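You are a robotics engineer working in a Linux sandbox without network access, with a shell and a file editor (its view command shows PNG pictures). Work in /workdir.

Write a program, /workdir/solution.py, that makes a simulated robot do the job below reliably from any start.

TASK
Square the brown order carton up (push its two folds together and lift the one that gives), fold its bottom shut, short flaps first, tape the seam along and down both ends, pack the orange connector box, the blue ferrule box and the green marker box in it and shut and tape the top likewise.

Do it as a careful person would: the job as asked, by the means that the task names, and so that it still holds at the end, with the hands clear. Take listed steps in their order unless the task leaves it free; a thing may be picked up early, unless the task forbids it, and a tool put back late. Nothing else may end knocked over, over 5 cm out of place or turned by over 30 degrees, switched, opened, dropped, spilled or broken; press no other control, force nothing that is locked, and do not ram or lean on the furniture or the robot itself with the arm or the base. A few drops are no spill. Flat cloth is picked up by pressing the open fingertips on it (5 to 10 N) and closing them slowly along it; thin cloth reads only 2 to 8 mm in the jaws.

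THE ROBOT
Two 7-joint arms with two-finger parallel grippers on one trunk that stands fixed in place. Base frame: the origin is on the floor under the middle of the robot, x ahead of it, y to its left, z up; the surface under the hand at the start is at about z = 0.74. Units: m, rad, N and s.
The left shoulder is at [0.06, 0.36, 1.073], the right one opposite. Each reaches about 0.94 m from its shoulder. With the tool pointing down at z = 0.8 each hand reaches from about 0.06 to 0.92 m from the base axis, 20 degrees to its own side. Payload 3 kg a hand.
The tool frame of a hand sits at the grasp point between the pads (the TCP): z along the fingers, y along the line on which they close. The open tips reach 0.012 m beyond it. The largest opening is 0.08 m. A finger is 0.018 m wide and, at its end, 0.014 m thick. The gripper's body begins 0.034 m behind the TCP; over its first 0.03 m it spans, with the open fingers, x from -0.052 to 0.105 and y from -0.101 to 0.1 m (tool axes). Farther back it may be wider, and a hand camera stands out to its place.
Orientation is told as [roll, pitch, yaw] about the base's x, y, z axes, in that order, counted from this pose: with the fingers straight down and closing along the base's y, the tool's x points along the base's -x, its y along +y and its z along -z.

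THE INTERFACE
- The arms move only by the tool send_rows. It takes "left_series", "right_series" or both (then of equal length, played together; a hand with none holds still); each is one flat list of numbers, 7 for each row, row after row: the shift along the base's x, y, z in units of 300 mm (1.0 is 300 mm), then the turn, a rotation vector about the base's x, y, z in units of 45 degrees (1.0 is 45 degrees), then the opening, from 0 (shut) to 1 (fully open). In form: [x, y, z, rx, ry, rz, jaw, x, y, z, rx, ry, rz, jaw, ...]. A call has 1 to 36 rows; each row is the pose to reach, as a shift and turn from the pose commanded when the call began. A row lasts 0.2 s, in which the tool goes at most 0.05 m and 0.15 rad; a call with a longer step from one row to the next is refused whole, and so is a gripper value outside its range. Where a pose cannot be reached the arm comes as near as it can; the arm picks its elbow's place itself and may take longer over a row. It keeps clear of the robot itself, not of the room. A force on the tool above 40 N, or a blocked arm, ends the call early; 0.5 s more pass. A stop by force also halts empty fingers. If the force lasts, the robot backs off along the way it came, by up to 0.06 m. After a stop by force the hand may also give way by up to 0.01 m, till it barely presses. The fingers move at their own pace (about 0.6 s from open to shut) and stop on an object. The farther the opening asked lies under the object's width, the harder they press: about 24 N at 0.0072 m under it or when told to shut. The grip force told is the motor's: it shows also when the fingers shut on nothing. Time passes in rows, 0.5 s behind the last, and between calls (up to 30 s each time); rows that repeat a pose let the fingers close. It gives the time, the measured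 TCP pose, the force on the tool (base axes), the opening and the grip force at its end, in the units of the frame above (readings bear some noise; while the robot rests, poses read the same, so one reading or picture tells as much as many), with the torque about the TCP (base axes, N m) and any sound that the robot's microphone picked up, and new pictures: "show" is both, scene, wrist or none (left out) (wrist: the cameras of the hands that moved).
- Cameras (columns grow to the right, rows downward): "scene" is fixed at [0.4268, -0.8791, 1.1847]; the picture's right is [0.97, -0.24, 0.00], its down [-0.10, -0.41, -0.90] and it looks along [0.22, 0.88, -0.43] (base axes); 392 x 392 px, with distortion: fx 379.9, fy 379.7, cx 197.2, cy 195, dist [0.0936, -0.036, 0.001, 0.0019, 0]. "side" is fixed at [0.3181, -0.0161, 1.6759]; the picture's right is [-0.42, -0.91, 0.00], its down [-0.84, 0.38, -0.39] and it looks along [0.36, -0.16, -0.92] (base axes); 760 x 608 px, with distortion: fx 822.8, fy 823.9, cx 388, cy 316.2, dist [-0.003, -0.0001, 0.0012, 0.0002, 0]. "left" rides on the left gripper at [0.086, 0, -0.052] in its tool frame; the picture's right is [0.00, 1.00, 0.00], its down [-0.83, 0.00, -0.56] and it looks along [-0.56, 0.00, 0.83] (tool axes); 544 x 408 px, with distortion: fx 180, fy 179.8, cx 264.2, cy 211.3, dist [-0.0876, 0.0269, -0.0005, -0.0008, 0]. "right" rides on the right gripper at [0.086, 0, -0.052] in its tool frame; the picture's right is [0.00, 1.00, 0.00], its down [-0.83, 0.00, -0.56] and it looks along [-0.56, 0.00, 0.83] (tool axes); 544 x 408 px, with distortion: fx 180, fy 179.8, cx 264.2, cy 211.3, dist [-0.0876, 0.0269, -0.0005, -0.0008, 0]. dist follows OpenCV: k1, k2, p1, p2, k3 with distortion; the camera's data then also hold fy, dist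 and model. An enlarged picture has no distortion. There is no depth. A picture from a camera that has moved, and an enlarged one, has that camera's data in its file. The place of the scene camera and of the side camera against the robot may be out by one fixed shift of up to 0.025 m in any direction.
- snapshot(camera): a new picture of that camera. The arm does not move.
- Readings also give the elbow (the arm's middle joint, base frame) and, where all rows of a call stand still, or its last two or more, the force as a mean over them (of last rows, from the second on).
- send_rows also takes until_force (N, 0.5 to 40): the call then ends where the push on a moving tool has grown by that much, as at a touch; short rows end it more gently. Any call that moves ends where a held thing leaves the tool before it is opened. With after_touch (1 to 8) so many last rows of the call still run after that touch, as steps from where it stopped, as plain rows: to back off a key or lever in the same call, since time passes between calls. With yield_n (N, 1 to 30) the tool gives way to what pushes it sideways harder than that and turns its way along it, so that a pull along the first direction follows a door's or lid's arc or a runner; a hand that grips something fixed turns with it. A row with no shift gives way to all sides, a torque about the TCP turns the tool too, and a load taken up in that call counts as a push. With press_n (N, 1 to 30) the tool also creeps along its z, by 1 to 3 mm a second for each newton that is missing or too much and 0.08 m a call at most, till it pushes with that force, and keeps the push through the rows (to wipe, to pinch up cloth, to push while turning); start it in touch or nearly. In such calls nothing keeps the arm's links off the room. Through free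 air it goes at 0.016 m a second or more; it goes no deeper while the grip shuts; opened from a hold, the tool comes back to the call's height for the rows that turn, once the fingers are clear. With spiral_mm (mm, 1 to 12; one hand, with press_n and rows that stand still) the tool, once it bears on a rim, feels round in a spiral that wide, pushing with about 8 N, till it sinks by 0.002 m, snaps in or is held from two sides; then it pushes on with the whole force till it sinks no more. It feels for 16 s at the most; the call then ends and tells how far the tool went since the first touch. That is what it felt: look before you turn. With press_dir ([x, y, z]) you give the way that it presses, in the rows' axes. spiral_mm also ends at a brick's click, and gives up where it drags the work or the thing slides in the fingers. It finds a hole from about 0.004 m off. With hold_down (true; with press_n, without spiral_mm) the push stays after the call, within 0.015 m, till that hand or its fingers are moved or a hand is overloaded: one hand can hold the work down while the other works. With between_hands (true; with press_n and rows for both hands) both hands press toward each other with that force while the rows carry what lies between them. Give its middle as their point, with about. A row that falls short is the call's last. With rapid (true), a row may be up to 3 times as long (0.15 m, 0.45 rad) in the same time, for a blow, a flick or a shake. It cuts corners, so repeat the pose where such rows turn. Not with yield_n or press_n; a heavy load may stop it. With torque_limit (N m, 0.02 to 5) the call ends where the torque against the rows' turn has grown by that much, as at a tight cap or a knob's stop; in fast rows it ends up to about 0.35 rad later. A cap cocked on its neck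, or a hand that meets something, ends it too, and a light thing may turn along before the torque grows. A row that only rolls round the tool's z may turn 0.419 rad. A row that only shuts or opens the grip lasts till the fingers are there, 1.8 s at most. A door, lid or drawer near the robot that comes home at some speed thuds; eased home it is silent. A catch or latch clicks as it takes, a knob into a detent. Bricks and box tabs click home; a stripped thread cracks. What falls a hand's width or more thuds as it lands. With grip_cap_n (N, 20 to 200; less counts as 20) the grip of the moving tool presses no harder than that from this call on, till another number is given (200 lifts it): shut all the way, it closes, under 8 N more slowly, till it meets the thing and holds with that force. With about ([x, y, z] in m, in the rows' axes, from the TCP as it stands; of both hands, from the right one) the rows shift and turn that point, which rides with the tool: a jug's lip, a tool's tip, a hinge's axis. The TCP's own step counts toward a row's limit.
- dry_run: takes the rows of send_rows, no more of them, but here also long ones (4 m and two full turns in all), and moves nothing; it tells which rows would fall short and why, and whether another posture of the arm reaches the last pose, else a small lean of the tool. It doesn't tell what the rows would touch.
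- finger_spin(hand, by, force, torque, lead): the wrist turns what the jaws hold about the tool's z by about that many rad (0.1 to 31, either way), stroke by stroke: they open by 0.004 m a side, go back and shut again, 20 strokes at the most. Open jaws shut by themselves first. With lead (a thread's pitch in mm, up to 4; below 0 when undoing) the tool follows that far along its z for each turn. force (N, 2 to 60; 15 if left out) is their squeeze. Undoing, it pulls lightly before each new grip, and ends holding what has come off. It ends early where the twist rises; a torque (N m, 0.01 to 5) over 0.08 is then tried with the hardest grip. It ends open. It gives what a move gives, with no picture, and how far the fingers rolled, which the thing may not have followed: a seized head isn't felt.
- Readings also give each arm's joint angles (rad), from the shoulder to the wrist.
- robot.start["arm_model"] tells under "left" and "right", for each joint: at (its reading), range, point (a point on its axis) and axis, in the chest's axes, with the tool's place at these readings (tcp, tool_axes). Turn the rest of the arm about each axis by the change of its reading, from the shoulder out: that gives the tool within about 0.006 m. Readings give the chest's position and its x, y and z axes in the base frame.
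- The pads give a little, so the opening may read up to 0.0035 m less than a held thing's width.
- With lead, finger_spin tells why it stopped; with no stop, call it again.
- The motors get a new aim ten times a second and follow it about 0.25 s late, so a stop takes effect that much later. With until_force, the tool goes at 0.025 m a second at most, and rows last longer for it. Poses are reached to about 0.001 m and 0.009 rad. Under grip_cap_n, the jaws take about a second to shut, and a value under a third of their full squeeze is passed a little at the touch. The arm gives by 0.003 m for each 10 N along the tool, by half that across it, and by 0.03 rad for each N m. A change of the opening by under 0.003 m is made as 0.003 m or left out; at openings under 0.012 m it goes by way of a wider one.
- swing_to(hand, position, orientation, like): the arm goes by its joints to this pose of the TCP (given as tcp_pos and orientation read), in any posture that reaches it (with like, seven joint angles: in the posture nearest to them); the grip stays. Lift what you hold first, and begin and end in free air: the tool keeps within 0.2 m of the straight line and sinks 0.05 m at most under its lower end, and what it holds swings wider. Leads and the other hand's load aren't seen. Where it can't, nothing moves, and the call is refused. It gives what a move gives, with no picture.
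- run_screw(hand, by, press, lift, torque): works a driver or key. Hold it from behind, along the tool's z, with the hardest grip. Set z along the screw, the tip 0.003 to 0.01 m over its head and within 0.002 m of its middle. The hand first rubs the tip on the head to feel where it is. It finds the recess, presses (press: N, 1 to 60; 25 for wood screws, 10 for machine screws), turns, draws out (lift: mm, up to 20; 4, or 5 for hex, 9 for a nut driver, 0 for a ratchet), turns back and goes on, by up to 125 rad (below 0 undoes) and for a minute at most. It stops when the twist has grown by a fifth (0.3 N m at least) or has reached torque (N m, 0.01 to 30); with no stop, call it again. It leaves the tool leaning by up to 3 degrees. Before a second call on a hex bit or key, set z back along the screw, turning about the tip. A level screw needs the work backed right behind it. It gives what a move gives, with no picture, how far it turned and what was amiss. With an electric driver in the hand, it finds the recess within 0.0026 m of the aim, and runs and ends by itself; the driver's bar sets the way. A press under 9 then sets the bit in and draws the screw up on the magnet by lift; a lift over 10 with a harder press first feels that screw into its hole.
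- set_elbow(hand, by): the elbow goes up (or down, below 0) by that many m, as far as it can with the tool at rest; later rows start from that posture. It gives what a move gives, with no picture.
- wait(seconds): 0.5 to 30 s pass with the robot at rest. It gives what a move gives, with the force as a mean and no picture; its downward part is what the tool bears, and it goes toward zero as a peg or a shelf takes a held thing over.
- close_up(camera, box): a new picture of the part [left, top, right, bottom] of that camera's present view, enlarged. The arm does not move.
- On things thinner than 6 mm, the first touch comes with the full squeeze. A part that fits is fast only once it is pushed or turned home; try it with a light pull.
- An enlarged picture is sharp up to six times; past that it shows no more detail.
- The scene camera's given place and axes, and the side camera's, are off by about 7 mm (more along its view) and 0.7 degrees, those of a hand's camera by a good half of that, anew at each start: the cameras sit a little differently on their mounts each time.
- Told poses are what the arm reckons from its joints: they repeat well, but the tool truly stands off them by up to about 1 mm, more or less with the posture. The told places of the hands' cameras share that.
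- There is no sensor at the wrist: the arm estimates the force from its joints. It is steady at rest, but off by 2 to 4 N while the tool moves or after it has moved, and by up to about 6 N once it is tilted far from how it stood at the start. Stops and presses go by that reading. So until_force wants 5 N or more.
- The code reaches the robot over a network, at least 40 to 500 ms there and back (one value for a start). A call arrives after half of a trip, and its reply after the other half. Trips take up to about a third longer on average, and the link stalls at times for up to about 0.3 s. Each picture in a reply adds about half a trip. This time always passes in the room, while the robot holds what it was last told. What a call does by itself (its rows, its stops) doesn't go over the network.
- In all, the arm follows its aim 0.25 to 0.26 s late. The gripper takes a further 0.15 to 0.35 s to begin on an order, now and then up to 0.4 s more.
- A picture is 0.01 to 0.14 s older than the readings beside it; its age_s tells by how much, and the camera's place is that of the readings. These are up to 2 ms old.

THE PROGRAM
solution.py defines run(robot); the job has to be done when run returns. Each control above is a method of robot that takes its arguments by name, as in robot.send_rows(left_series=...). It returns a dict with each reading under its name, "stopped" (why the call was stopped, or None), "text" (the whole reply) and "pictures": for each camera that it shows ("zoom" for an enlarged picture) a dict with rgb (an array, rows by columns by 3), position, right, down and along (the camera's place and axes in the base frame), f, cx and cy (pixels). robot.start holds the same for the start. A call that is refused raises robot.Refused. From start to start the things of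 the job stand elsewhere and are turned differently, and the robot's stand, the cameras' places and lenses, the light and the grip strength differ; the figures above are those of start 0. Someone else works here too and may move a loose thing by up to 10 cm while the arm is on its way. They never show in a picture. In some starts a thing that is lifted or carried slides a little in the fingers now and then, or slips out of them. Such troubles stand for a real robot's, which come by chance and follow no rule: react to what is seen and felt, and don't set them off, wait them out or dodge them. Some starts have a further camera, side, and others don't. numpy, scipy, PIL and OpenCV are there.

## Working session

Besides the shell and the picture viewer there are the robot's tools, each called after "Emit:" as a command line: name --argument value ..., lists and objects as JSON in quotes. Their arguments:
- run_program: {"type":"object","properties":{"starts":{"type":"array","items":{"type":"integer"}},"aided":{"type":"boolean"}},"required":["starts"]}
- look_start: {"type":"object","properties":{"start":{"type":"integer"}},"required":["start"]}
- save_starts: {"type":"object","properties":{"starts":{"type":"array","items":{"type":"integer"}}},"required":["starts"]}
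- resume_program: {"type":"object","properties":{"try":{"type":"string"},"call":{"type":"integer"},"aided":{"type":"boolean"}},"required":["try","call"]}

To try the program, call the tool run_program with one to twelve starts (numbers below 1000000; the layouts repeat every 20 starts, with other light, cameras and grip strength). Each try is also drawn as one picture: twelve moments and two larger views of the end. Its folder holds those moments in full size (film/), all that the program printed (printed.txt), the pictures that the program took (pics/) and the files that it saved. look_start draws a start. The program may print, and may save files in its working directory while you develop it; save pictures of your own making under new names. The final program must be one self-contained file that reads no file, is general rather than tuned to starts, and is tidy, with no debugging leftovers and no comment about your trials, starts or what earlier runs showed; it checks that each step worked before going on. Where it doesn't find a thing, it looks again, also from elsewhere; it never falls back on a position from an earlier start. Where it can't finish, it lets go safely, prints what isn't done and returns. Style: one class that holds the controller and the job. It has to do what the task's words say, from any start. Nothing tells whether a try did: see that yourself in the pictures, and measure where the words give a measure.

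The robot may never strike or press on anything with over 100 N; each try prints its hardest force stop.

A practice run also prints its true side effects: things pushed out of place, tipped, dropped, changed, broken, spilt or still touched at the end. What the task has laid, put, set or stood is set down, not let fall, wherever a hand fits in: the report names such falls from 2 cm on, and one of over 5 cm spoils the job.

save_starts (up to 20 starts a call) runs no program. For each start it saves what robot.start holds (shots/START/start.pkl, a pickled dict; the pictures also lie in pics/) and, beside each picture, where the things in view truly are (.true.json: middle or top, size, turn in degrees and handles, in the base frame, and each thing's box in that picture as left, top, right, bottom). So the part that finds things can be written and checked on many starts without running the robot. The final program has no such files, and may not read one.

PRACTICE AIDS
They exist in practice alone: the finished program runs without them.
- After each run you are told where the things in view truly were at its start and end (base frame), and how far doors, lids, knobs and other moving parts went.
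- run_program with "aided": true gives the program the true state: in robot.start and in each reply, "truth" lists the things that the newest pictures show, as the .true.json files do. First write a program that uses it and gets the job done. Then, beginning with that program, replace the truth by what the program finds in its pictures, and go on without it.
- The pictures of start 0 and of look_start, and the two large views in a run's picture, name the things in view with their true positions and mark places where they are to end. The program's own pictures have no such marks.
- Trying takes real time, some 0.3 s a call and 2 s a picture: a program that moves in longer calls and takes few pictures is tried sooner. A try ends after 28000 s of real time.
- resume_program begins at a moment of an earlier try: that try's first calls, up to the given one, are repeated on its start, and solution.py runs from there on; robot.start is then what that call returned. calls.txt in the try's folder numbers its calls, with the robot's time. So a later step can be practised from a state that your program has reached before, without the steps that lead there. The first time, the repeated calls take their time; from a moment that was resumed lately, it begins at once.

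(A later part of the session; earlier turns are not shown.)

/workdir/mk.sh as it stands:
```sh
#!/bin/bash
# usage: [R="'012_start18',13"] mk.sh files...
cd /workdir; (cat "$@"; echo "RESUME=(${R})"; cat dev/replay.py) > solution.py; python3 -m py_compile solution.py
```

Emit:
run_program --starts '[17,13,10,19,38,12,4,3]' --aided true

```text
start 17: the program ran to its end; ended at 140 s after 60 calls; force stops 1, the hardest at 50 N; side effects: oc carton back bottom is still touched; oc carton front bottom is still touched; picture: runs/039_start17/film.png
truly, at the start (base frame, m): brown order carton middle [0.394, -0.118, 0.742], turned -100.0 degrees; orange connector box middle [0.446, 0.136, 0.76], turned -171.0 degrees; brown order carton inside top [0.351, -0.11, 0.823], turned -100.0 degrees; blue ferrule box middle [0.326, 0.223, 0.758], turned 141.0 degrees; green marker box middle [0.649, 0.158, 0.756], turned 18.0 degrees; brown order carton back top flap middle [0.456, -0.292, 0.751], turned to 0.0 degrees (shut 90.0, open 0.0); brown order carton front top flap middle [0.484, -0.134, 0.742], turned to 0.0 degrees (shut 90.0, open 0.0); brown order carton back wall middle [0.366, -0.275, 0.751], turned to 178.0 degrees (shut 90.0, open 0.0); brown order carton left top flap middle [0.486, -0.104, 0.748], turned to 0.0 degrees (shut 90.0, open 0.0); carton leaflet middle [0.723, -0.205, 0.873], turned -90.0 degrees; brown order carton left wall middle [0.4, -0.088, 0.748], turned to 2.0 degrees (shut 90.0, open 0.0); brown order carton back bottom flap middle [0.276, -0.259, 0.751], turned to 0.0 degrees (shut 90.0, open 0.0); brown order carton front bottom flap middle [0.305, -0.102, 0.742], turned to 0.0 degrees (shut 90.0, open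 0.0); brown order carton left bottom flap middle [0.314, -0.073, 0.748], turned to 0.0 degrees (shut 90.0, open 0.0); blue tape gun middle [0.454, -0.494, 0.769], turned -1.0 degrees
truly, at the end (base frame, m): brown order carton middle [0.483, 0.197, 0.871], turned -168.0 degrees; orange connector box middle [0.722, 0.326, 0.76], turned 90.0 degrees; brown order carton inside top [0.499, 0.117, 0.916], turned -168.0 degrees; blue ferrule box middle [0.641, 0.326, 0.758], turned 90.0 degrees; green marker box middle [0.8, 0.325, 0.756], turned 90.0 degrees; brown order carton front bottom flap middle [0.486, 0.182, 0.96], turned to 23.1 degrees (shut 90.0, open 0.0); brown order carton back bottom flap middle [0.513, 0.053, 0.96], turned to 23.0 degrees (shut 90.0, open 0.0); brown order carton back wall middle [0.516, 0.037, 0.871], turned to 90.1 degrees (shut 90.0, open 0.0); brown order carton left bottom flap middle [0.57, 0.131, 0.923], turned to 83.2 degrees (shut 90.0, open 0.0); brown order carton right bottom flap middle [0.429, 0.103, 0.923], turned to 83.2 degrees (shut 90.0, open 0.0); brown order carton left wall middle [0.609, 0.139, 0.871], turned to 89.9 degrees (shut 90.0, open 0.0); brown order carton right wall middle [0.39, 0.095, 0.871], turned to 89.9 degrees (shut 90.0, open 0.0); brown order carton front top flap middle [0.483, 0.198, 0.78], turned to -0.6 degrees (shut 90.0, open 0.0); brown order carton back top flap middle [0.516, 0.038, 0.78], turned to 1.9 degrees (shut 90.0, open 0.0); brown order carton left top flap middle [0.609, 0.139, 0.784], turned to 0.0 degrees (shut 90.0, open 0.0); brown order carton right top flap middle [0.39, 0.095, 0.784], turned to 0.0 degrees (shut 90.0, open 0.0)
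truly, parts that move: brown order carton back top flap turns from 90 (shut) to 0 (open) degrees: 0 at the start, -1.4 to 2.1 on the way, 1.9 at the end; brown order carton front top flap turns from 90 (shut) to 0 (open) degrees: 0 at the start, -0.7 to 1.4 on the way, -0.6 at the end; brown order carton back wall turns from 90 (shut) to 0 (open) degrees: 178 at the start, 90.1 to 178 on the way, 90.1 at the end; brown order carton left top flap turns from 90 (shut) to 0 (open) degrees: 0 at the start, 0 to 0 on the way, 0 at the end; brown order carton left wall turns from 90 (shut) to 0 (open) degrees: 2 at the start, 2 to 89.9 on the way, 89.9 at the end; brown order carton back bottom flap turns from 90 (shut) to 0 (open) degrees: 0 at the start, 0 to 23 on the way, 23 at the end; brown order carton front bottom flap turns from 90 (shut) to 0 (open) degrees: 0 at the start, 0 to 23.1 on the way, 23.1 at the end; brown order carton left bottom flap turns from 90 (shut) to 0 (open) degrees: 0 at the start, 0 to 97.7 on the way, 83.2 at the end

start 13: the program ran to its end; ended at 121 s after 54 calls; force stops 1, the hardest at 49 N; side effects: oc carton back bottom is still touched; oc carton front bottom is still touched; picture: runs/039_start13/film.png
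truly, at the start (base frame, m): brown order carton middle [0.485, -0.055, 0.742], turned -119.0 degrees; orange connector box middle [0.301, 0.18, 0.76], turned -148.0 degrees; brown order carton inside top [0.446, -0.034, 0.823], turned -119.0 degrees; blue ferrule box middle [0.347, 0.306, 0.758], turned -150.0 degrees; green marker box middle [0.533, 0.243, 0.756], turned -112.0 degrees; carton leaflet middle [0.823, -0.071, 0.873], turned -95.0 degrees; brown order carton left top flap middle [0.576, -0.072, 0.748], turned to 0.0 degrees (shut 90.0, open 0.0); brown order carton front top flap middle [0.565, -0.1, 0.742], turned to 0.0 degrees (shut 90.0, open 0.0); brown order carton left wall middle [0.5, -0.029, 0.748], turned to 2.0 degrees (shut 90.0, open 0.0); brown order carton back top flap middle [0.487, -0.24, 0.751], turned to 0.0 degrees (shut 90.0, open 0.0); brown order carton left bottom flap middle [0.423, 0.013, 0.748], turned to 0.0 degrees (shut 90.0, open 0.0); brown order carton back wall middle [0.407, -0.195, 0.751], turned to 178.0 degrees (shut 90.0, open 0.0); brown order carton front bottom flap middle [0.405, -0.011, 0.742], turned to 0.0 degrees (shut 90.0, open 0.0); blue tape gun middle [0.499, -0.414, 0.769], turned 7.0 degrees; brown order carton back bottom flap middle [0.327, -0.151, 0.751], turned to 0.0 degrees (shut 90.0, open 0.0)
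truly, at the end (base frame, m): brown order carton middle [0.482, 0.196, 0.871], turned -168.0 degrees; orange connector box middle [0.64, 0.326, 0.76], turned -90.0 degrees; brown order carton inside top [0.499, 0.116, 0.916], turned -168.0 degrees; blue ferrule box middle [0.72, 0.326, 0.758], turned -90.0 degrees; green marker box middle [0.801, 0.325, 0.756], turned -90.0 degrees; brown order carton front bottom flap middle [0.485, 0.182, 0.96], turned to 20.7 degrees (shut 90.0, open 0.0); brown order carton back bottom flap middle [0.513, 0.05, 0.96], turned to 20.5 degrees (shut 90.0, open 0.0); brown order carton back wall middle [0.516, 0.036, 0.871], turned to 90.1 degrees (shut 90.0, open 0.0); brown order carton left bottom flap middle [0.569, 0.13, 0.924], turned to 82.3 degrees (shut 90.0, open 0.0); brown order carton right bottom flap middle [0.429, 0.101, 0.923], turned to 82.5 degrees (shut 90.0, open 0.0); brown order carton left wall middle [0.609, 0.139, 0.871], turned to 89.9 degrees (shut 90.0, open 0.0); brown order carton right wall middle [0.39, 0.093, 0.871], turned to 89.9 degrees (shut 90.0, open 0.0); brown order carton front top flap middle [0.482, 0.197, 0.78], turned to -1.2 degrees (shut 90.0, open 0.0); brown order carton back top flap middle [0.516, 0.038, 0.78], turned to 2.9 degrees (shut 90.0, open 0.0); brown order carton left top flap middle [0.609, 0.139, 0.784], turned to 0.0 degrees (shut 90.0, open 0.0); brown order carton right top flap middle [0.39, 0.093, 0.784], turned to 0.0 degrees (shut 90.0, open 0.0)
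truly, parts that move: brown order carton left top flap turns from 90 (shut) to 0 (open) degrees: 0 at the start, 0 to 0 on the way, 0 at the end; brown order carton front top flap turns from 90 (shut) to 0 (open) degrees: 0 at the start, -1.2 to 1.4 on the way, -1.2 at the end; brown order carton left wall turns from 90 (shut) to 0 (open) degrees: 2 at the start, 2 to 89.9 on the way, 89.9 at the end; brown order carton back top flap turns from 90 (shut) to 0 (open) degrees: 0 at the start, -1.3 to 2.9 on the way, 2.9 at the end; brown order carton left bottom flap turns from 90 (shut) to 0 (open) degrees: 0 at the start, 0 to 96.4 on the way, 82.3 at the end; brown order carton back wall turns from 90 (shut) to 0 (open) degrees: 178 at the start, 90.1 to 178 on the way, 90.1 at the end; brown order carton front bottom flap turns from 90 (shut) to 0 (open) degrees: 0 at the start, -0.1 to 20.7 on the way, 20.7 at the end; brown order carton back bottom flap turns from 90 (shut) to 0 (open) degrees: 0 at the start, 0 to 20.5 on the way, 20.5 at the end

start 10: the program ran to its end; ended at 143 s after 58 calls; force stops 1, the hardest at 55 N; side effects: oc carton back bottom is still touched; oc carton front bottom is still touched; picture: runs/039_start10/film.png
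truly, at the start (base frame, m): brown order carton middle [0.425, -0.161, 0.742], turned 8.0 degrees; orange connector box middle [0.448, 0.199, 0.76], turned 109.0 degrees; brown order carton inside top [0.431, -0.205, 0.823], turned 8.0 degrees; blue ferrule box middle [0.418, 0.071, 0.758], turned -64.0 degrees; green marker box middle [0.62, 0.143, 0.756], turned -21.0 degrees; brown order carton front bottom flap middle [0.437, -0.251, 0.742], turned to 0.0 degrees (shut 90.0, open 0.0); brown order carton left bottom flap middle [0.407, -0.252, 0.748], turned to 0.0 degrees (shut 90.0, open 0.0); brown order carton back bottom flap middle [0.596, -0.23, 0.751], turned to 0.0 degrees (shut 90.0, open 0.0); brown order carton back top flap middle [0.571, -0.049, 0.751], turned to 0.0 degrees (shut 90.0, open 0.0); brown order carton left wall middle [0.395, -0.165, 0.748], turned to 2.0 degrees (shut 90.0, open 0.0); brown order carton right top flap middle [0.601, -0.048, 0.745], turned to -0.0 degrees (shut 90.0, open 0.0); brown order carton back wall middle [0.583, -0.139, 0.751], turned to 178.0 degrees (shut 90.0, open 0.0); brown order carton right bottom flap middle [0.625, -0.222, 0.745], turned to -0.0 degrees (shut 90.0, open 0.0); brown order carton left top flap middle [0.383, -0.078, 0.748], turned to 0.0 degrees (shut 90.0, open 0.0); brown order carton front top flap middle [0.412, -0.07, 0.742], turned to 0.0 degrees (shut 90.0, open 0.0); carton leaflet middle [0.857, -0.126, 0.873], turned -85.0 degrees
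truly, at the end (base frame, m): brown order carton middle [0.486, 0.197, 0.871], turned -168.0 degrees; orange connector box middle [0.721, 0.326, 0.76], turned 90.0 degrees; brown order carton inside top [0.503, 0.117, 0.916], turned -168.0 degrees; blue ferrule box middle [0.64, 0.325, 0.758], turned -90.0 degrees; green marker box middle [0.8, 0.325, 0.756], turned -90.0 degrees; brown order carton front bottom flap middle [0.49, 0.179, 0.958], turned to 27.0 degrees (shut 90.0, open 0.0); brown order carton back bottom flap middle [0.516, 0.055, 0.958], turned to 26.8 degrees (shut 90.0, open 0.0); brown order carton back wall middle [0.52, 0.037, 0.872], turned to 90.1 degrees (shut 90.0, open 0.0); brown order carton left bottom flap middle [0.573, 0.132, 0.922], turned to 84.3 degrees (shut 90.0, open 0.0); brown order carton right bottom flap middle [0.433, 0.102, 0.922], turned to 84.2 degrees (shut 90.0, open 0.0); brown order carton left wall middle [0.612, 0.141, 0.872], turned to 89.9 degrees (shut 90.0, open 0.0); brown order carton right wall middle [0.394, 0.094, 0.871], turned to 89.9 degrees (shut 90.0, open 0.0); brown order carton front top flap middle [0.486, 0.197, 0.78], turned to -0.1 degrees (shut 90.0, open 0.0); brown order carton back top flap middle [0.52, 0.038, 0.78], turned to 1.1 degrees (shut 90.0, open 0.0); brown order carton left top flap middle [0.612, 0.141, 0.784], turned to 0.3 degrees (shut 90.0, open 0.0); brown order carton right top flap middle [0.394, 0.094, 0.784], turned to -0.0 degrees (shut 90.0, open 0.0)
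truly, parts that move: brown order carton front bottom flap turns from 90 (shut) to 0 (open) degrees: 0 at the start, -0.3 to 27.4 on the way, 27 at the end; brown order carton left bottom flap turns from 90 (shut) to 0 (open) degrees: 0 at the start, 0 to 96.8 on the way, 84.3 at the end; brown order carton back bottom flap turns from 90 (shut) to 0 (open) degrees: 0 at the start, 0 to 27.3 on the way, 26.8 at the end; brown order carton back top flap turns from 90 (shut) to 0 (open) degrees: 0 at the start, -0.7 to 1.4 on the way, 1.1 at the end; brown order carton left wall turns from 90 (shut) to 0 (open) degrees: 2 at the start, 2 to 90 on the way, 89.9 at the end; brown order carton right top flap turns from 90 (shut) to 0 (open) degrees: -0 at the start, -0 to -0 on the way, -0 at the end; brown order carton back wall turns from 90 (shut) to 0 (open) degrees: 178 at the start, 90.1 to 178 on the way, 90.1 at the end; brown order carton right bottom flap turns from 90 (shut) to 0 (open) degrees: -0 at the start, -0.1 to 97.8 on the way, 84.2 at the end

start 19: the program ran to its end; ended at 42 s after 22 calls; force stops 0; side effects: none; picture: runs/039_start19/film.png
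truly, at the start (base frame, m): orange connector box middle [0.404, 0.239, 0.76], turned 95.0 degrees; brown order carton inside top [0.409, -0.012, 0.823], turned -10.0 degrees; blue ferrule box middle [0.719, 0.178, 0.758], turned -4.0 degrees; green marker box middle [0.567, 0.216, 0.756], turned 36.0 degrees; brown order carton back bottom flap middle [0.559, -0.085, 0.751], turned to 0.0 degrees (shut 90.0, open 0.0); brown order carton right bottom flap middle [0.589, -0.086, 0.745], turned to -0.0 degrees (shut 90.0, open 0.0); brown order carton left top flap middle [0.402, 0.124, 0.748], turned to 0.0 degrees (shut 90.0, open 0.0); brown order carton back wall middle [0.574, 0.005, 0.751], turned to 178.0 degrees (shut 90.0, open 0.0); brown order carton front top flap middle [0.432, 0.122, 0.742], turned to 0.0 degrees (shut 90.0, open 0.0); brown order carton front bottom flap middle [0.401, -0.058, 0.742], turned to 0.0 degrees (shut 90.0, open 0.0); brown order carton left bottom flap middle [0.372, -0.049, 0.748], turned to 0.0 degrees (shut 90.0, open 0.0); brown order carton right wall middle [0.604, 0.0, 0.745], turned to 2.0 degrees (shut 90.0, open 0.0); blue tape gun middle [0.507, -0.33, 0.769], turned 30.0 degrees; brown order carton left wall middle [0.387, 0.037, 0.748], turned to 2.0 degrees (shut 90.0, open 0.0); brown order carton back top flap middle [0.59, 0.095, 0.751], turned to 0.0 degrees (shut 90.0, open 0.0); brown order carton right top flap middle [0.619, 0.086, 0.745], turned to -0.0 degrees (shut 90.0, open 0.0)
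truly, at the end (base frame, m): orange connector box middle [0.641, 0.326, 0.76], turned 90.0 degrees; brown order carton inside top [0.409, -0.012, 0.823], turned -10.0 degrees; blue ferrule box middle [0.801, 0.325, 0.758], turned -90.0 degrees; green marker box middle [0.721, 0.326, 0.756], turned 90.0 degrees; blue tape gun middle [0.507, -0.33, 0.769], turned 30.0 degrees; brown order carton back top flap middle [0.59, 0.095, 0.751], turned to 0.0 degrees (shut 90.0, open 0.0); brown order carton back wall middle [0.574, 0.005, 0.751], turned to 178.0 degrees (shut 90.0, open 0.0); brown order carton right top flap middle [0.619, 0.086, 0.745], turned to -0.0 degrees (shut 90.0, open 0.0); brown order carton right wall middle [0.604, 0.0, 0.745], turned to 2.0 degrees (shut 90.0, open 0.0); brown order carton back bottom flap middle [0.559, -0.085, 0.751], turned to 0.0 degrees (shut 90.0, open 0.0); brown order carton right bottom flap middle [0.589, -0.086, 0.745], turned to -0.0 degrees (shut 90.0, open 0.0); brown order carton front top flap middle [0.432, 0.122, 0.742], turned to 0.0 degrees (shut 90.0, open 0.0); brown order carton left top flap middle [0.402, 0.124, 0.748], turned to 0.0 degrees (shut 90.0, open 0.0); brown order carton left wall middle [0.387, 0.037, 0.748], turned to 2.0 degrees (shut 90.0, open 0.0); brown order carton front bottom flap middle [0.401, -0.058, 0.742], turned to 0.0 degrees (shut 90.0, open 0.0); brown order carton left bottom flap middle [0.372, -0.049, 0.748], turned to 0.0 degrees (shut 90.0, open 0.0)
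truly, parts that move: brown order carton back bottom flap turns from 90 (shut) to 0 (open) degrees: 0 at the start, 0 to 0 on the way, 0 at the end; brown order carton right bottom flap turns from 90 (shut) to 0 (open) degrees: -0 at the start, -0 to -0 on the way, -0 at the end; brown order carton left top flap turns from 90 (shut) to 0 (open) degrees: 0 at the start, 0 to 0 on the way, 0 at the end; brown order carton back wall turns from 90 (shut) to 0 (open) degrees: 178 at the start, 178 to 178 on the way, 178 at the end; brown order carton front top flap turns from 90 (shut) to 0 (open) degrees: 0 at the start, 0 to 0 on the way, 0 at the end; brown order carton front bottom flap turns from 90 (shut) to 0 (open) degrees: 0 at the start, 0 to 0 on the way, 0 at the end; brown order carton left bottom flap turns from 90 (shut) to 0 (open) degrees: 0 at the start, 0 to 0 on the way, 0 at the end; brown order carton right wall turns from 90 (shut) to 0 (open) degrees: 2 at the start, 2 to 2 on the way, 2 at the end

start 38: the program ran to its end; ended at 118 s after 53 calls; force stops 1, the hardest at 52 N; side effects: oc carton back bottom is still touched; oc carton front bottom is still touched; picture: runs/039_start38/film.png
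truly, at the start (base frame, m): brown order carton middle [0.549, -0.192, 0.742], turned -91.0 degrees; orange connector box middle [0.489, 0.146, 0.76], turned 115.0 degrees; brown order carton inside top [0.504, -0.191, 0.823], turned -91.0 degrees; blue ferrule box middle [0.344, 0.098, 0.758], turned -116.0 degrees; green marker box middle [0.592, 0.098, 0.756], turned -107.0 degrees; brown order carton back wall middle [0.546, -0.352, 0.751], turned to 178.0 degrees (shut 90.0, open 0.0); brown order carton back top flap middle [0.637, -0.354, 0.751], turned to 0.0 degrees (shut 90.0, open 0.0); brown order carton back bottom flap middle [0.454, -0.35, 0.751], turned to 0.0 degrees (shut 90.0, open 0.0); brown order carton front top flap middle [0.64, -0.194, 0.742], turned to 0.0 degrees (shut 90.0, open 0.0); brown order carton left wall middle [0.55, -0.162, 0.748], turned to 2.0 degrees (shut 90.0, open 0.0); brown order carton left top flap middle [0.637, -0.164, 0.748], turned to 0.0 degrees (shut 90.0, open 0.0); brown order carton front bottom flap middle [0.458, -0.19, 0.742], turned to 0.0 degrees (shut 90.0, open 0.0); brown order carton left bottom flap middle [0.462, -0.16, 0.748], turned to 0.0 degrees (shut 90.0, open 0.0); carton leaflet middle [0.851, -0.245, 0.873], turned -109.0 degrees; blue tape gun middle [0.535, -0.606, 0.769], turned 18.0 degrees
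truly, at the end (base frame, m): brown order carton middle [0.481, 0.196, 0.871], turned -169.0 degrees; orange connector box middle [0.721, 0.325, 0.76], turned 90.0 degrees; brown order carton inside top [0.497, 0.115, 0.916], turned -169.0 degrees; blue ferrule box middle [0.64, 0.325, 0.758], turned -90.0 degrees; green marker box middle [0.8, 0.326, 0.756], turned -90.0 degrees; brown order carton front bottom flap middle [0.484, 0.18, 0.96], turned to 22.5 degrees (shut 90.0, open 0.0); brown order carton back bottom flap middle [0.51, 0.05, 0.96], turned to 21.5 degrees (shut 90.0, open 0.0); brown order carton left bottom flap middle [0.567, 0.129, 0.923], turned to 82.8 degrees (shut 90.0, open 0.0); brown order carton back wall middle [0.513, 0.035, 0.871], turned to 90.0 degrees (shut 90.0, open 0.0); brown order carton right bottom flap middle [0.427, 0.101, 0.923], turned to 83.3 degrees (shut 90.0, open 0.0); brown order carton left wall middle [0.607, 0.137, 0.871], turned to 90.0 degrees (shut 90.0, open 0.0); brown order carton right wall middle [0.388, 0.093, 0.871], turned to 90.0 degrees (shut 90.0, open 0.0); brown order carton front top flap middle [0.481, 0.196, 0.78], turned to -1.1 degrees (shut 90.0, open 0.0); brown order carton back top flap middle [0.513, 0.037, 0.78], turned to 2.4 degrees (shut 90.0, open 0.0); brown order carton left top flap middle [0.607, 0.137, 0.784], turned to 0.0 degrees (shut 90.0, open 0.0); brown order carton right top flap middle [0.388, 0.093, 0.784], turned to 0.0 degrees (shut 90.0, open 0.0)
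truly, parts that move: brown order carton back wall turns from 90 (shut) to 0 (open) degrees: 178 at the start, 90 to 178 on the way, 90 at the end; brown order carton back top flap turns from 90 (shut) to 0 (open) degrees: 0 at the start, -1.1 to 2.5 on the way, 2.4 at the end; brown order carton back bottom flap turns from 90 (shut) to 0 (open) degrees: 0 at the start, 0 to 21.5 on the way, 21.5 at the end; brown order carton front top flap turns from 90 (shut) to 0 (open) degrees: 0 at the start, -1.2 to 1.4 on the way, -1.1 at the end; brown order carton left wall turns from 90 (shut) to 0 (open) degrees: 2 at the start, 2 to 90 on the way, 90 at the end; brown order carton left top flap turns from 90 (shut) to 0 (open) degrees: 0 at the start, 0 to 0 on the way, 0 at the end; brown order carton front bottom flap turns from 90 (shut) to 0 (open) degrees: 0 at the start, -0.4 to 22.5 on the way, 22.5 at the end; brown order carton left bottom flap turns from 90 (shut) to 0 (open) degrees: 0 at the start, 0 to 97.9 on the way, 82.8 at the end

start 12: the program ran to its end; ended at 132 s after 58 calls; force stops 1, the hardest at 46 N; side effects: oc carton back bottom is still touched; oc carton front bottom is still touched; picture: runs/039_start12/film.png
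truly, at the start (base frame, m): brown order carton middle [0.53, -0.122, 0.742], turned -87.0 degrees; orange connector box middle [0.429, 0.093, 0.76], turned -53.0 degrees; brown order carton inside top [0.485, -0.124, 0.823], turned -87.0 degrees; blue ferrule box middle [0.574, 0.065, 0.758], turned -179.0 degrees; green marker box middle [0.735, 0.05, 0.756], turned -55.0 degrees; brown order carton back wall middle [0.537, -0.282, 0.751], turned to 178.0 degrees (shut 90.0, open 0.0); brown order carton right wall middle [0.538, -0.312, 0.745], turned to 2.0 degrees (shut 90.0, open 0.0); brown order carton back bottom flap middle [0.446, -0.286, 0.751], turned to 0.0 degrees (shut 90.0, open 0.0); brown order carton right bottom flap middle [0.451, -0.316, 0.745], turned to -0.0 degrees (shut 90.0, open 0.0); brown order carton back top flap middle [0.628, -0.278, 0.751], turned to 0.0 degrees (shut 90.0, open 0.0); blue tape gun middle [0.562, -0.501, 0.769], turned 18.0 degrees; brown order carton front bottom flap middle [0.439, -0.126, 0.742], turned to 0.0 degrees (shut 90.0, open 0.0); brown order carton left wall middle [0.528, -0.092, 0.748], turned to 2.0 degrees (shut 90.0, open 0.0); brown order carton front top flap middle [0.621, -0.118, 0.742], turned to 0.0 degrees (shut 90.0, open 0.0); brown order carton left bottom flap middle [0.441, -0.096, 0.748], turned to 0.0 degrees (shut 90.0, open 0.0); brown order carton left top flap middle [0.616, -0.088, 0.748], turned to 0.0 degrees (shut 90.0, open 0.0)
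truly, at the end (base frame, m): brown order carton middle [0.487, 0.197, 0.871], turned -169.0 degrees; orange connector box middle [0.641, 0.326, 0.76], turned -90.0 degrees; brown order carton inside top [0.503, 0.117, 0.916], turned -169.0 degrees; blue ferrule box middle [0.721, 0.327, 0.758], turned 90.0 degrees; green marker box middle [0.8, 0.326, 0.756], turned -90.0 degrees; brown order carton front bottom flap middle [0.49, 0.181, 0.959], turned to 24.4 degrees (shut 90.0, open 0.0); brown order carton back bottom flap middle [0.516, 0.053, 0.959], turned to 24.3 degrees (shut 90.0, open 0.0); brown order carton back wall middle [0.519, 0.037, 0.871], turned to 90.1 degrees (shut 90.0, open 0.0); brown order carton left bottom flap middle [0.573, 0.131, 0.923], turned to 83.6 degrees (shut 90.0, open 0.0); brown order carton right bottom flap middle [0.433, 0.103, 0.923], turned to 83.5 degrees (shut 90.0, open 0.0); brown order carton left wall middle [0.613, 0.139, 0.871], turned to 89.9 degrees (shut 90.0, open 0.0); brown order carton right wall middle [0.393, 0.095, 0.871], turned to 89.9 degrees (shut 90.0, open 0.0); brown order carton front top flap middle [0.487, 0.198, 0.78], turned to -0.5 degrees (shut 90.0, open 0.0); brown order carton back top flap middle [0.519, 0.038, 0.78], turned to 1.8 degrees (shut 90.0, open 0.0); brown order carton left top flap middle [0.613, 0.139, 0.784], turned to 0.0 degrees (shut 90.0, open 0.0); brown order carton right top flap middle [0.393, 0.095, 0.784], turned to 0.0 degrees (shut 90.0, open 0.0)
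truly, parts that move: brown order carton back wall turns from 90 (shut) to 0 (open) degrees: 178 at the start, 89.8 to 178 on the way, 90.1 at the end; brown order carton right wall turns from 90 (shut) to 0 (open) degrees: 2 at the start, 2 to 90.2 on the way, 89.9 at the end; brown order carton back bottom flap turns from 90 (shut) to 0 (open) degrees: 0 at the start, 0 to 24.3 on the way, 24.3 at the end; brown order carton right bottom flap turns from 90 (shut) to 0 (open) degrees: -0 at the start, -0 to 98.9 on the way, 83.5 at the end; brown order carton back top flap turns from 90 (shut) to 0 (open) degrees: 0 at the start, -1.1 to 1.8 on the way, 1.8 at the end; brown order carton front bottom flap turns from 90 (shut) to 0 (open) degrees: 0 at the start, -0.1 to 24.4 on the way, 24.4 at the end; brown order carton left wall turns from 90 (shut) to 0 (open) degrees: 2 at the start, 2 to 90.2 on the way, 89.9 at the end; brown order carton front top flap turns from 90 (shut) to 0 (open) degrees: 0 at the start, -0.5 to 1.4 on the way, -0.5 at the end

start 4: the program ran to its end; ended at 121 s after 53 calls; force stops 1, the hardest at 47 N; side effects: oc carton back bottom is still touched; oc carton front bottom is still touched; picture: runs/039_start4/film.png
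truly, at the start (base frame, m): brown order carton middle [0.61, -0.179, 0.742], turned -79.0 degrees; orange connector box middle [0.464, 0.026, 0.76], turned 154.0 degrees; brown order carton inside top [0.567, -0.188, 0.823], turned -79.0 degrees; blue ferrule box middle [0.75, 0.095, 0.758], turned 93.0 degrees; green marker box middle [0.61, 0.067, 0.756], turned -43.0 degrees; brown order carton back bottom flap middle [0.552, -0.353, 0.751], turned to 0.0 degrees (shut 90.0, open 0.0); brown order carton right bottom flap middle [0.561, -0.382, 0.745], turned to -0.0 degrees (shut 90.0, open 0.0); brown order carton back wall middle [0.641, -0.336, 0.751], turned to 178.0 degrees (shut 90.0, open 0.0); brown order carton front bottom flap middle [0.521, -0.197, 0.742], turned to 0.0 degrees (shut 90.0, open 0.0); blue tape gun middle [0.593, -0.562, 0.769], turned 22.0 degrees; brown order carton left bottom flap middle [0.519, -0.166, 0.748], turned to 0.0 degrees (shut 90.0, open 0.0); brown order carton back top flap middle [0.731, -0.318, 0.751], turned to 0.0 degrees (shut 90.0, open 0.0); brown order carton right top flap middle [0.733, -0.348, 0.745], turned to -0.0 degrees (shut 90.0, open 0.0); brown order carton left wall middle [0.605, -0.149, 0.748], turned to 2.0 degrees (shut 90.0, open 0.0); brown order carton front top flap middle [0.7, -0.161, 0.742], turned to 0.0 degrees (shut 90.0, open 0.0); brown order carton left top flap middle [0.69, -0.132, 0.748], turned to 0.0 degrees (shut 90.0, open 0.0)
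truly, at the end (base frame, m): brown order carton middle [0.481, 0.196, 0.871], turned -168.0 degrees; orange connector box middle [0.64, 0.326, 0.76], turned 90.0 degrees; brown order carton inside top [0.497, 0.116, 0.916], turned -168.0 degrees; blue ferrule box middle [0.801, 0.326, 0.758], turned 90.0 degrees; green marker box middle [0.72, 0.326, 0.756], turned -90.0 degrees; brown order carton front bottom flap middle [0.483, 0.184, 0.961], turned to 18.1 degrees (shut 90.0, open 0.0); brown order carton back bottom flap middle [0.511, 0.049, 0.961], turned to 19.2 degrees (shut 90.0, open 0.0); brown order carton back wall middle [0.514, 0.036, 0.871], turned to 90.1 degrees (shut 90.0, open 0.0); brown order carton left bottom flap middle [0.567, 0.131, 0.924], turned to 81.6 degrees (shut 90.0, open 0.0); brown order carton right bottom flap middle [0.427, 0.101, 0.923], turned to 83.3 degrees (shut 90.0, open 0.0); brown order carton left wall middle [0.607, 0.139, 0.871], turned to 89.8 degrees (shut 90.0, open 0.0); brown order carton right wall middle [0.388, 0.093, 0.871], turned to 89.8 degrees (shut 90.0, open 0.0); brown order carton front top flap middle [0.48, 0.197, 0.78], turned to -1.1 degrees (shut 90.0, open 0.0); brown order carton back top flap middle [0.513, 0.038, 0.78], turned to 2.7 degrees (shut 90.0, open 0.0); brown order carton left top flap middle [0.607, 0.139, 0.784], turned to 0.0 degrees (shut 90.0, open 0.0); brown order carton right top flap middle [0.388, 0.093, 0.784], turned to 0.0 degrees (shut 90.0, open 0.0)
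truly, parts that move: brown order carton back bottom flap turns from 90 (shut) to 0 (open) degrees: 0 at the start, 0 to 19.2 on the way, 19.2 at the end; brown order carton right bottom flap turns from 90 (shut) to 0 (open) degrees: -0 at the start, -0 to 97.9 on the way, 83.3 at the end; brown order carton back wall turns from 90 (shut) to 0 (open) degrees: 178 at the start, 90.1 to 178 on the way, 90.1 at the end; brown order carton front bottom flap turns from 90 (shut) to 0 (open) degrees: 0 at the start, -0.1 to 18.1 on the way, 18.1 at the end; brown order carton left bottom flap turns from 90 (shut) to 0 (open) degrees: 0 at the start, 0 to 96.8 on the way, 81.6 at the end; brown order carton back top flap turns from 90 (shut) to 0 (open) degrees: 0 at the start, -1.3 to 2.7 on the way, 2.7 at the end; brown order carton right top flap turns from 90 (shut) to 0 (open) degrees: -0 at the start, -0 to -0 on the way, 0 at the end; brown order carton left wall turns from 90 (shut) to 0 (open) degrees: 2 at the start, 2 to 89.9 on the way, 89.8 at the end

start 3: the program ran to its end; ended at 126 s after 54 calls; force stops 1, the hardest at 48 N; side effects: oc carton back bottom is still touched; oc carton front bottom is still touched; picture: runs/039_start3/film.png
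truly, at the start (base frame, m): brown order carton middle [0.379, -0.024, 0.742], turned -72.0 degrees; orange connector box middle [0.366, 0.286, 0.76], turned -137.0 degrees; brown order carton inside top [0.336, -0.038, 0.823], turned -72.0 degrees; blue ferrule box middle [0.354, 0.166, 0.758], turned -137.0 degrees; green marker box middle [0.596, 0.235, 0.756], turned 120.0 degrees; carton leaflet middle [0.786, -0.177, 0.873], turned -101.0 degrees; brown order carton back top flap middle [0.514, -0.149, 0.751], turned to 0.0 degrees (shut 90.0, open 0.0); brown order carton back wall middle [0.427, -0.177, 0.751], turned to 178.0 degrees (shut 90.0, open 0.0); blue tape gun middle [0.45, -0.421, 0.769], turned 5.0 degrees; brown order carton front top flap middle [0.466, 0.003, 0.742], turned to 0.0 degrees (shut 90.0, open 0.0); brown order carton back bottom flap middle [0.34, -0.204, 0.751], turned to 0.0 degrees (shut 90.0, open 0.0); brown order carton left top flap middle [0.453, 0.031, 0.748], turned to 0.0 degrees (shut 90.0, open 0.0); brown order carton left wall middle [0.37, 0.005, 0.748], turned to 2.0 degrees (shut 90.0, open 0.0)
truly, at the end (base frame, m): brown order carton middle [0.48, 0.196, 0.871], turned -168.0 degrees; orange connector box middle [0.722, 0.326, 0.76], turned -90.0 degrees; brown order carton inside top [0.497, 0.116, 0.916], turned -168.0 degrees; blue ferrule box middle [0.642, 0.324, 0.758], turned -90.0 degrees; green marker box middle [0.8, 0.325, 0.756], turned 90.0 degrees; brown order carton front bottom flap middle [0.483, 0.183, 0.96], turned to 19.4 degrees (shut 90.0, open 0.0); brown order carton back bottom flap middle [0.511, 0.049, 0.961], turned to 18.6 degrees (shut 90.0, open 0.0); brown order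 carton back wall middle [0.514, 0.036, 0.871], turned to 90.0 degrees (shut 90.0, open 0.0); brown order carton left bottom flap middle [0.567, 0.131, 0.924], turned to 81.7 degrees (shut 90.0, open 0.0); brown order carton right bottom flap middle [0.427, 0.102, 0.923], turned to 83.1 degrees (shut 90.0, open 0.0); brown order carton left wall middle [0.607, 0.139, 0.871], turned to 90.0 degrees (shut 90.0, open 0.0); brown order carton right wall middle [0.388, 0.093, 0.871], turned to 90.0 degrees (shut 90.0, open 0.0); brown order carton front top flap middle [0.48, 0.197, 0.78], turned to -0.7 degrees (shut 90.0, open 0.0); brown order carton back top flap middle [0.514, 0.038, 0.78], turned to 2.2 degrees (shut 90.0, open 0.0); brown order carton left top flap middle [0.607, 0.139, 0.784], turned to 0.0 degrees (shut 90.0, open 0.0); brown order carton right top flap middle [0.388, 0.094, 0.784], turned to 0.0 degrees (shut 90.0, open 0.0)
truly, parts that move: brown order carton back top flap turns from 90 (shut) to 0 (open) degrees: 0 at the start, -1.4 to 2.4 on the way, 2.2 at the end; brown order carton back wall turns from 90 (shut) to 0 (open) degrees: 178 at the start, 90 to 178 on the way, 90 at the end; brown order carton front top flap turns from 90 (shut) to 0 (open) degrees: 0 at the start, -0.9 to 1.4 on the way, -0.7 at the end; brown order carton back bottom flap turns from 90 (shut) to 0 (open) degrees: 0 at the start, 0 to 18.6 on the way, 18.6 at the end; brown order carton left top flap turns from 90 (shut) to 0 (open) degrees: 0 at the start, 0 to 0 on the way, 0 at the end; brown order carton left wall turns from 90 (shut) to 0 (open) degrees: 2 at the start, 2 to 90 on the way, 90 at the end; brown order carton left bottom flap turns from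 90 (shut) to 0 (open) degrees: 0 at the start, 0 to 95.9 on the way, 81.7 at the end; brown order carton front bottom flap turns from 90 (shut) to 0 (open) degrees: 0 at the start, 0 to 19.4 on the way, 19.4 at the end
```

```bash
cd /workdir && ls && wc -l src/* && cat mkt.sh && cat src/head.py src/ctrl.py
```

```text
__pycache__
dev
lg
lgs
m.py
m_scene.png
m_side.png
mk.sh
mkt.sh
mont.py
pics
rect.py
runs
shots
solution.py
src
start0
summ.py
v.png
v2.png
vw
  104 src/ctrl.py
   89 src/head.py
  392 src/job.py
   33 src/look0.py
   77 src/truth.py
  695 total
#!/bin/bash
cd /workdir; ./mk.sh src/head.py src/ctrl.py src/look0.py src/job.py src/truth.py "$@"
"""Squares a folding carton up, tapes its bottom, packs three boxes into it and tapes its top.

Everything is found in the pictures of the two hand cameras, by fitting shape models to them.
Lengths are in metres and angles in degrees, in the robot's base frame.
"""
from functools import partial

import cv2
import numpy as np
from scipy.spatial.transform import Rotation

HANDS = ('left', 'right')
X, Y, Z = np.eye(3)
TABLE = 0.74
FAST, BRISK, EASY, SLOW, CREEP = 0.048, 0.03, 0.016, 0.009, 0.005    # way of the tool in one row
ROW_TURN = 0.145                                                     # turn in one row (rad)
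OPENING = 0.08

# The carton, from its middle to the middle of its walls' board.
HALF_LONG, HALF_SHORT, FLAP, BOARD = 0.112, 0.082, 0.08, 0.004
DEPTH = 0.1
FLAT_HALF = np.array([0.19, 0.13])
BOXES = {'green marker box': (0.1, 0.048, 0.032),
         'blue ferrule box': (0.08, 0.05, 0.036),
         'orange connector box': (0.09, 0.052, 0.04)}

# The tape gun in its own frame: x from the handle to the nose, z along the roller.
GUN_HALF_WIDTH, HANDLE_WIDTH, ROLLER_RADIUS = 0.029, 0.022, 0.0125
GUN_GRIP = np.array([-0.042, -0.017, -0.002])
ROLLER = np.array([0.14, -0.05, 0.0])

# Places that both arms reach well.
FLAT_PLACE = np.array([0.47, 0.02, TABLE])
WORK_PLACE, WORK_HEADING = np.array([0.5, 0.12, TABLE]), 12
PACK_PLACE = np.array([0.465, 0.11, TABLE])
REST = np.array([0.45, -0.28, 1.08])    # where the right hand waits
ELBOW_OUT = (-0.2, 0.8, 0.6, 1.5, 0.0, 1.6, -2.5)    # joint angles, the same for either arm
LEVEL_HAND = (0.3, 0.4, -0.2, 2.4, 1.8, 1.4, -0.5)
PARKING = [np.array([x, 0.325, TABLE]) for x in (0.8, 0.72, 0.64)]


def turn(axis, degrees):
    return Rotation.from_rotvec(np.asarray(axis) * np.radians(degrees)).as_matrix()


def rotvec(rotation):
    return Rotation.from_matrix(rotation).as_rotvec()


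def along(heading):
    return turn(Z, heading) @ X


def wrap(angle, period=360):
    return (angle + period / 2) % period - period / 2


def frame(z, x):
    return np.column_stack([x, np.cross(z, x), z])


def upright(yaw=0):
    """The tool with its fingers down; at yaw 0 they close along y and the camera is behind."""
    return frame(-Z, -along(yaw))


def leaning(toward, lean, camera=-1, down=-Z):
    """The tool with its fingers tipped from `down` to `toward`; camera=1 puts the camera ahead."""
    sin, cos = np.sin(np.radians(lean)), np.cos(np.radians(lean))
    return frame(toward * sin + down * cos, camera * (toward * cos - down * sin))


def to(position=None, rotation=None, jaw=None, pace=FAST):
    """A waypoint; what is left out stays as it was."""
    return position, rotation, jaw, pace


def tip_at(point, rotation, camera=-1, pace=FAST):
    """A waypoint that puts the leading edge of the open fingertips on a point."""
    return to(point - rotation @ (0.009 * camera, 0, 0.012), rotation, 1, pace)


def on_flap(hinge, inward, angle, radius, gap):
    """A point over the outer face of a flap that is folded inward from upright by `angle`."""
    sin, cos = np.sin(np.radians(angle)), np.cos(np.radians(angle))
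    return hinge + inward * (radius * sin - gap * cos) + Z * (radius * cos + gap * sin)


GUN_HOLD = upright(0)    # the tool's axes in the gun's frame


class CartonPacker:
    """Controller and job. A step that fails raises RuntimeError, a slip InterruptedError."""

    def __init__(self, robot):
        self.robot = robot
        self.reading = robot.start
        self.heard = ''
        self.aim = {hand: (*self.pose(hand), 1.0) for hand in HANDS}
        self.boxes = {}
        self.gun = self.gun_home = self.gun_in_hand = None
        self.centre, self.heading, self.height = None, None, 0.0

    # ---------------------------------------------------------------- controller

    def pose(self, hand):
        rotation = Rotation.from_euler('xyz', self.reading[hand + '_orientation']).as_matrix()
        return np.array(self.reading[hand + '_tcp_pos']), rotation @ upright()

    def width(self, hand):
        return self.reading[hand + '_grip_width']

    def adopt_pose(self, hands):
        """Takes the measured pose for the commanded one, as the robot does after a stop or a press."""
        for hand in hands:
            self.aim[hand] = (*self.pose(hand), self.aim[hand][2])

    def send(self, series, **options):
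        self.reading = self.robot.send_rows(**{hand + '_series': rows for hand, rows in series.items()}, **options)
        text, stopped = self.reading['text'], self.reading['stopped']
        self.heard += ' '.join(line for line in text.splitlines() if line.startswith('heard'))
        if stopped or 'press_n' in options or 'out of reach' in text:
            self.adopt_pose(series)
        if stopped and 'left the tool' in stopped:
            raise InterruptedError(stopped)
        if stopped:
            raise RuntimeError(stopped)

    @staticmethod
    def rows_through(starts, paths):
        """Straight rows through each path's waypoints; all paths pass their n-th waypoint together."""
        now, rows = dict(starts), {key: [] for key in paths}
        for index in range(max(map(len, paths.values()))):
            legs, count = {}, 1
            for key, path in paths.items():
                *goal, pace = path[index] if index < len(path) else to()
                goal = [old if new is None else new for old, new in zip(now[key], goal)]
                legs[key] = goal[0] - now[key][0], rotvec(goal[1] @ now[key][1].T), goal[2]
                need = max(np.linalg.norm(legs[key][0]) / pace, np.linalg.norm(legs[key][1]) / ROW_TURN)
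                count = max(count, int(np.ceil(need - 1e-6)))
            for key, (shift, swing, jaw) in legs.items():
                position, rotation, _ = now[key]
                rows[key] += [(position + shift * part, Rotation.from_rotvec(swing * part).as_matrix() @ rotation, jaw)
                              for part in np.arange(1, count + 1) / count]
                now[key] = rows[key][-1]
        return rows

    @staticmethod
    def as_series(rows, start):
        return [float(number) for position, rotation, jaw in rows
                for number in (*(position - start[0]) / 0.3, *rotvec(rotation @ start[1].T) / (np.pi / 4), jaw)]

    def move(self, left=(), right=(), **options):
        """Leads the hands through their waypoints."""
        paths = {hand: path for hand, path in zip(HANDS, (left, right)) if path}
        rows = self.rows_through({hand: self.aim[hand] for hand in paths}, paths)
        self.heard = ''
        while any(rows.values()):
            count = min(36, *map(len, rows.values()))
            for hand in paths:
                turned = [np.linalg.norm(rotvec(row[1] @ self.aim[hand][1].T)) for row in rows[hand][:count]]
                count = next((index for index in range(1, count) if turned[index] > 2.9), count)
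            series = {hand: self.as_series(rows[hand][:count], self.aim[hand]) for hand in paths}
            for hand in paths:
                self.aim[hand], rows[hand] = rows[hand][count - 1], rows[hand][count:]
            self.send(series, **options)

    def move_both(self, waypoints, inward, *settings):
        """Mirror-image moves: waypoints(inward, *setting) for the left hand, with -inward for the right."""
        self.move(*([waypoints(side * inward, *setting) for setting in settings] for side in (1, -1)))

    def carry(self, middle, path, force):
        """Carries what is clamped between the hands; the path shifts and turns its middle."""
        start = (np.zeros(3), np.eye(3), 1.0)
        series = self.as_series(self.rows_through({'middle': start}, {'middle': path})['middle'], start)
        self.send({hand: series for hand in HANDS}, between_hands=True, press_n=force,
                  about=[float(number) for number in middle - self.pose('right')[0]])

    def swing(self, hand, position, rotation, posture):
        """Goes to a pose in free air by the joints, ending near the given posture."""
        self.reading = self.robot.swing_to(
            hand=hand, position=[float(number) for number in position], like=list(posture),
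            orientation=[float(number) for number in Rotation.from_matrix(rotation @ upright().T).as_euler('xyz')])
        self.adopt_pose([hand])
        if self.reading['stopped']:
            raise RuntimeError(self.reading['stopped'])

    def untwist(self, *hands):
        """Straight moves slowly wind the upper arm round; this brings the elbow back over the arm."""
        for hand in hands:
            joints = self.reading[hand + '_joint angles']
            if abs(joints[2]) > 0.4:
                self.swing(hand, *self.aim[hand][:2], (joints[0] + joints[2], 0, 0, 2.3, 0, 0.9, joints[6]))
```

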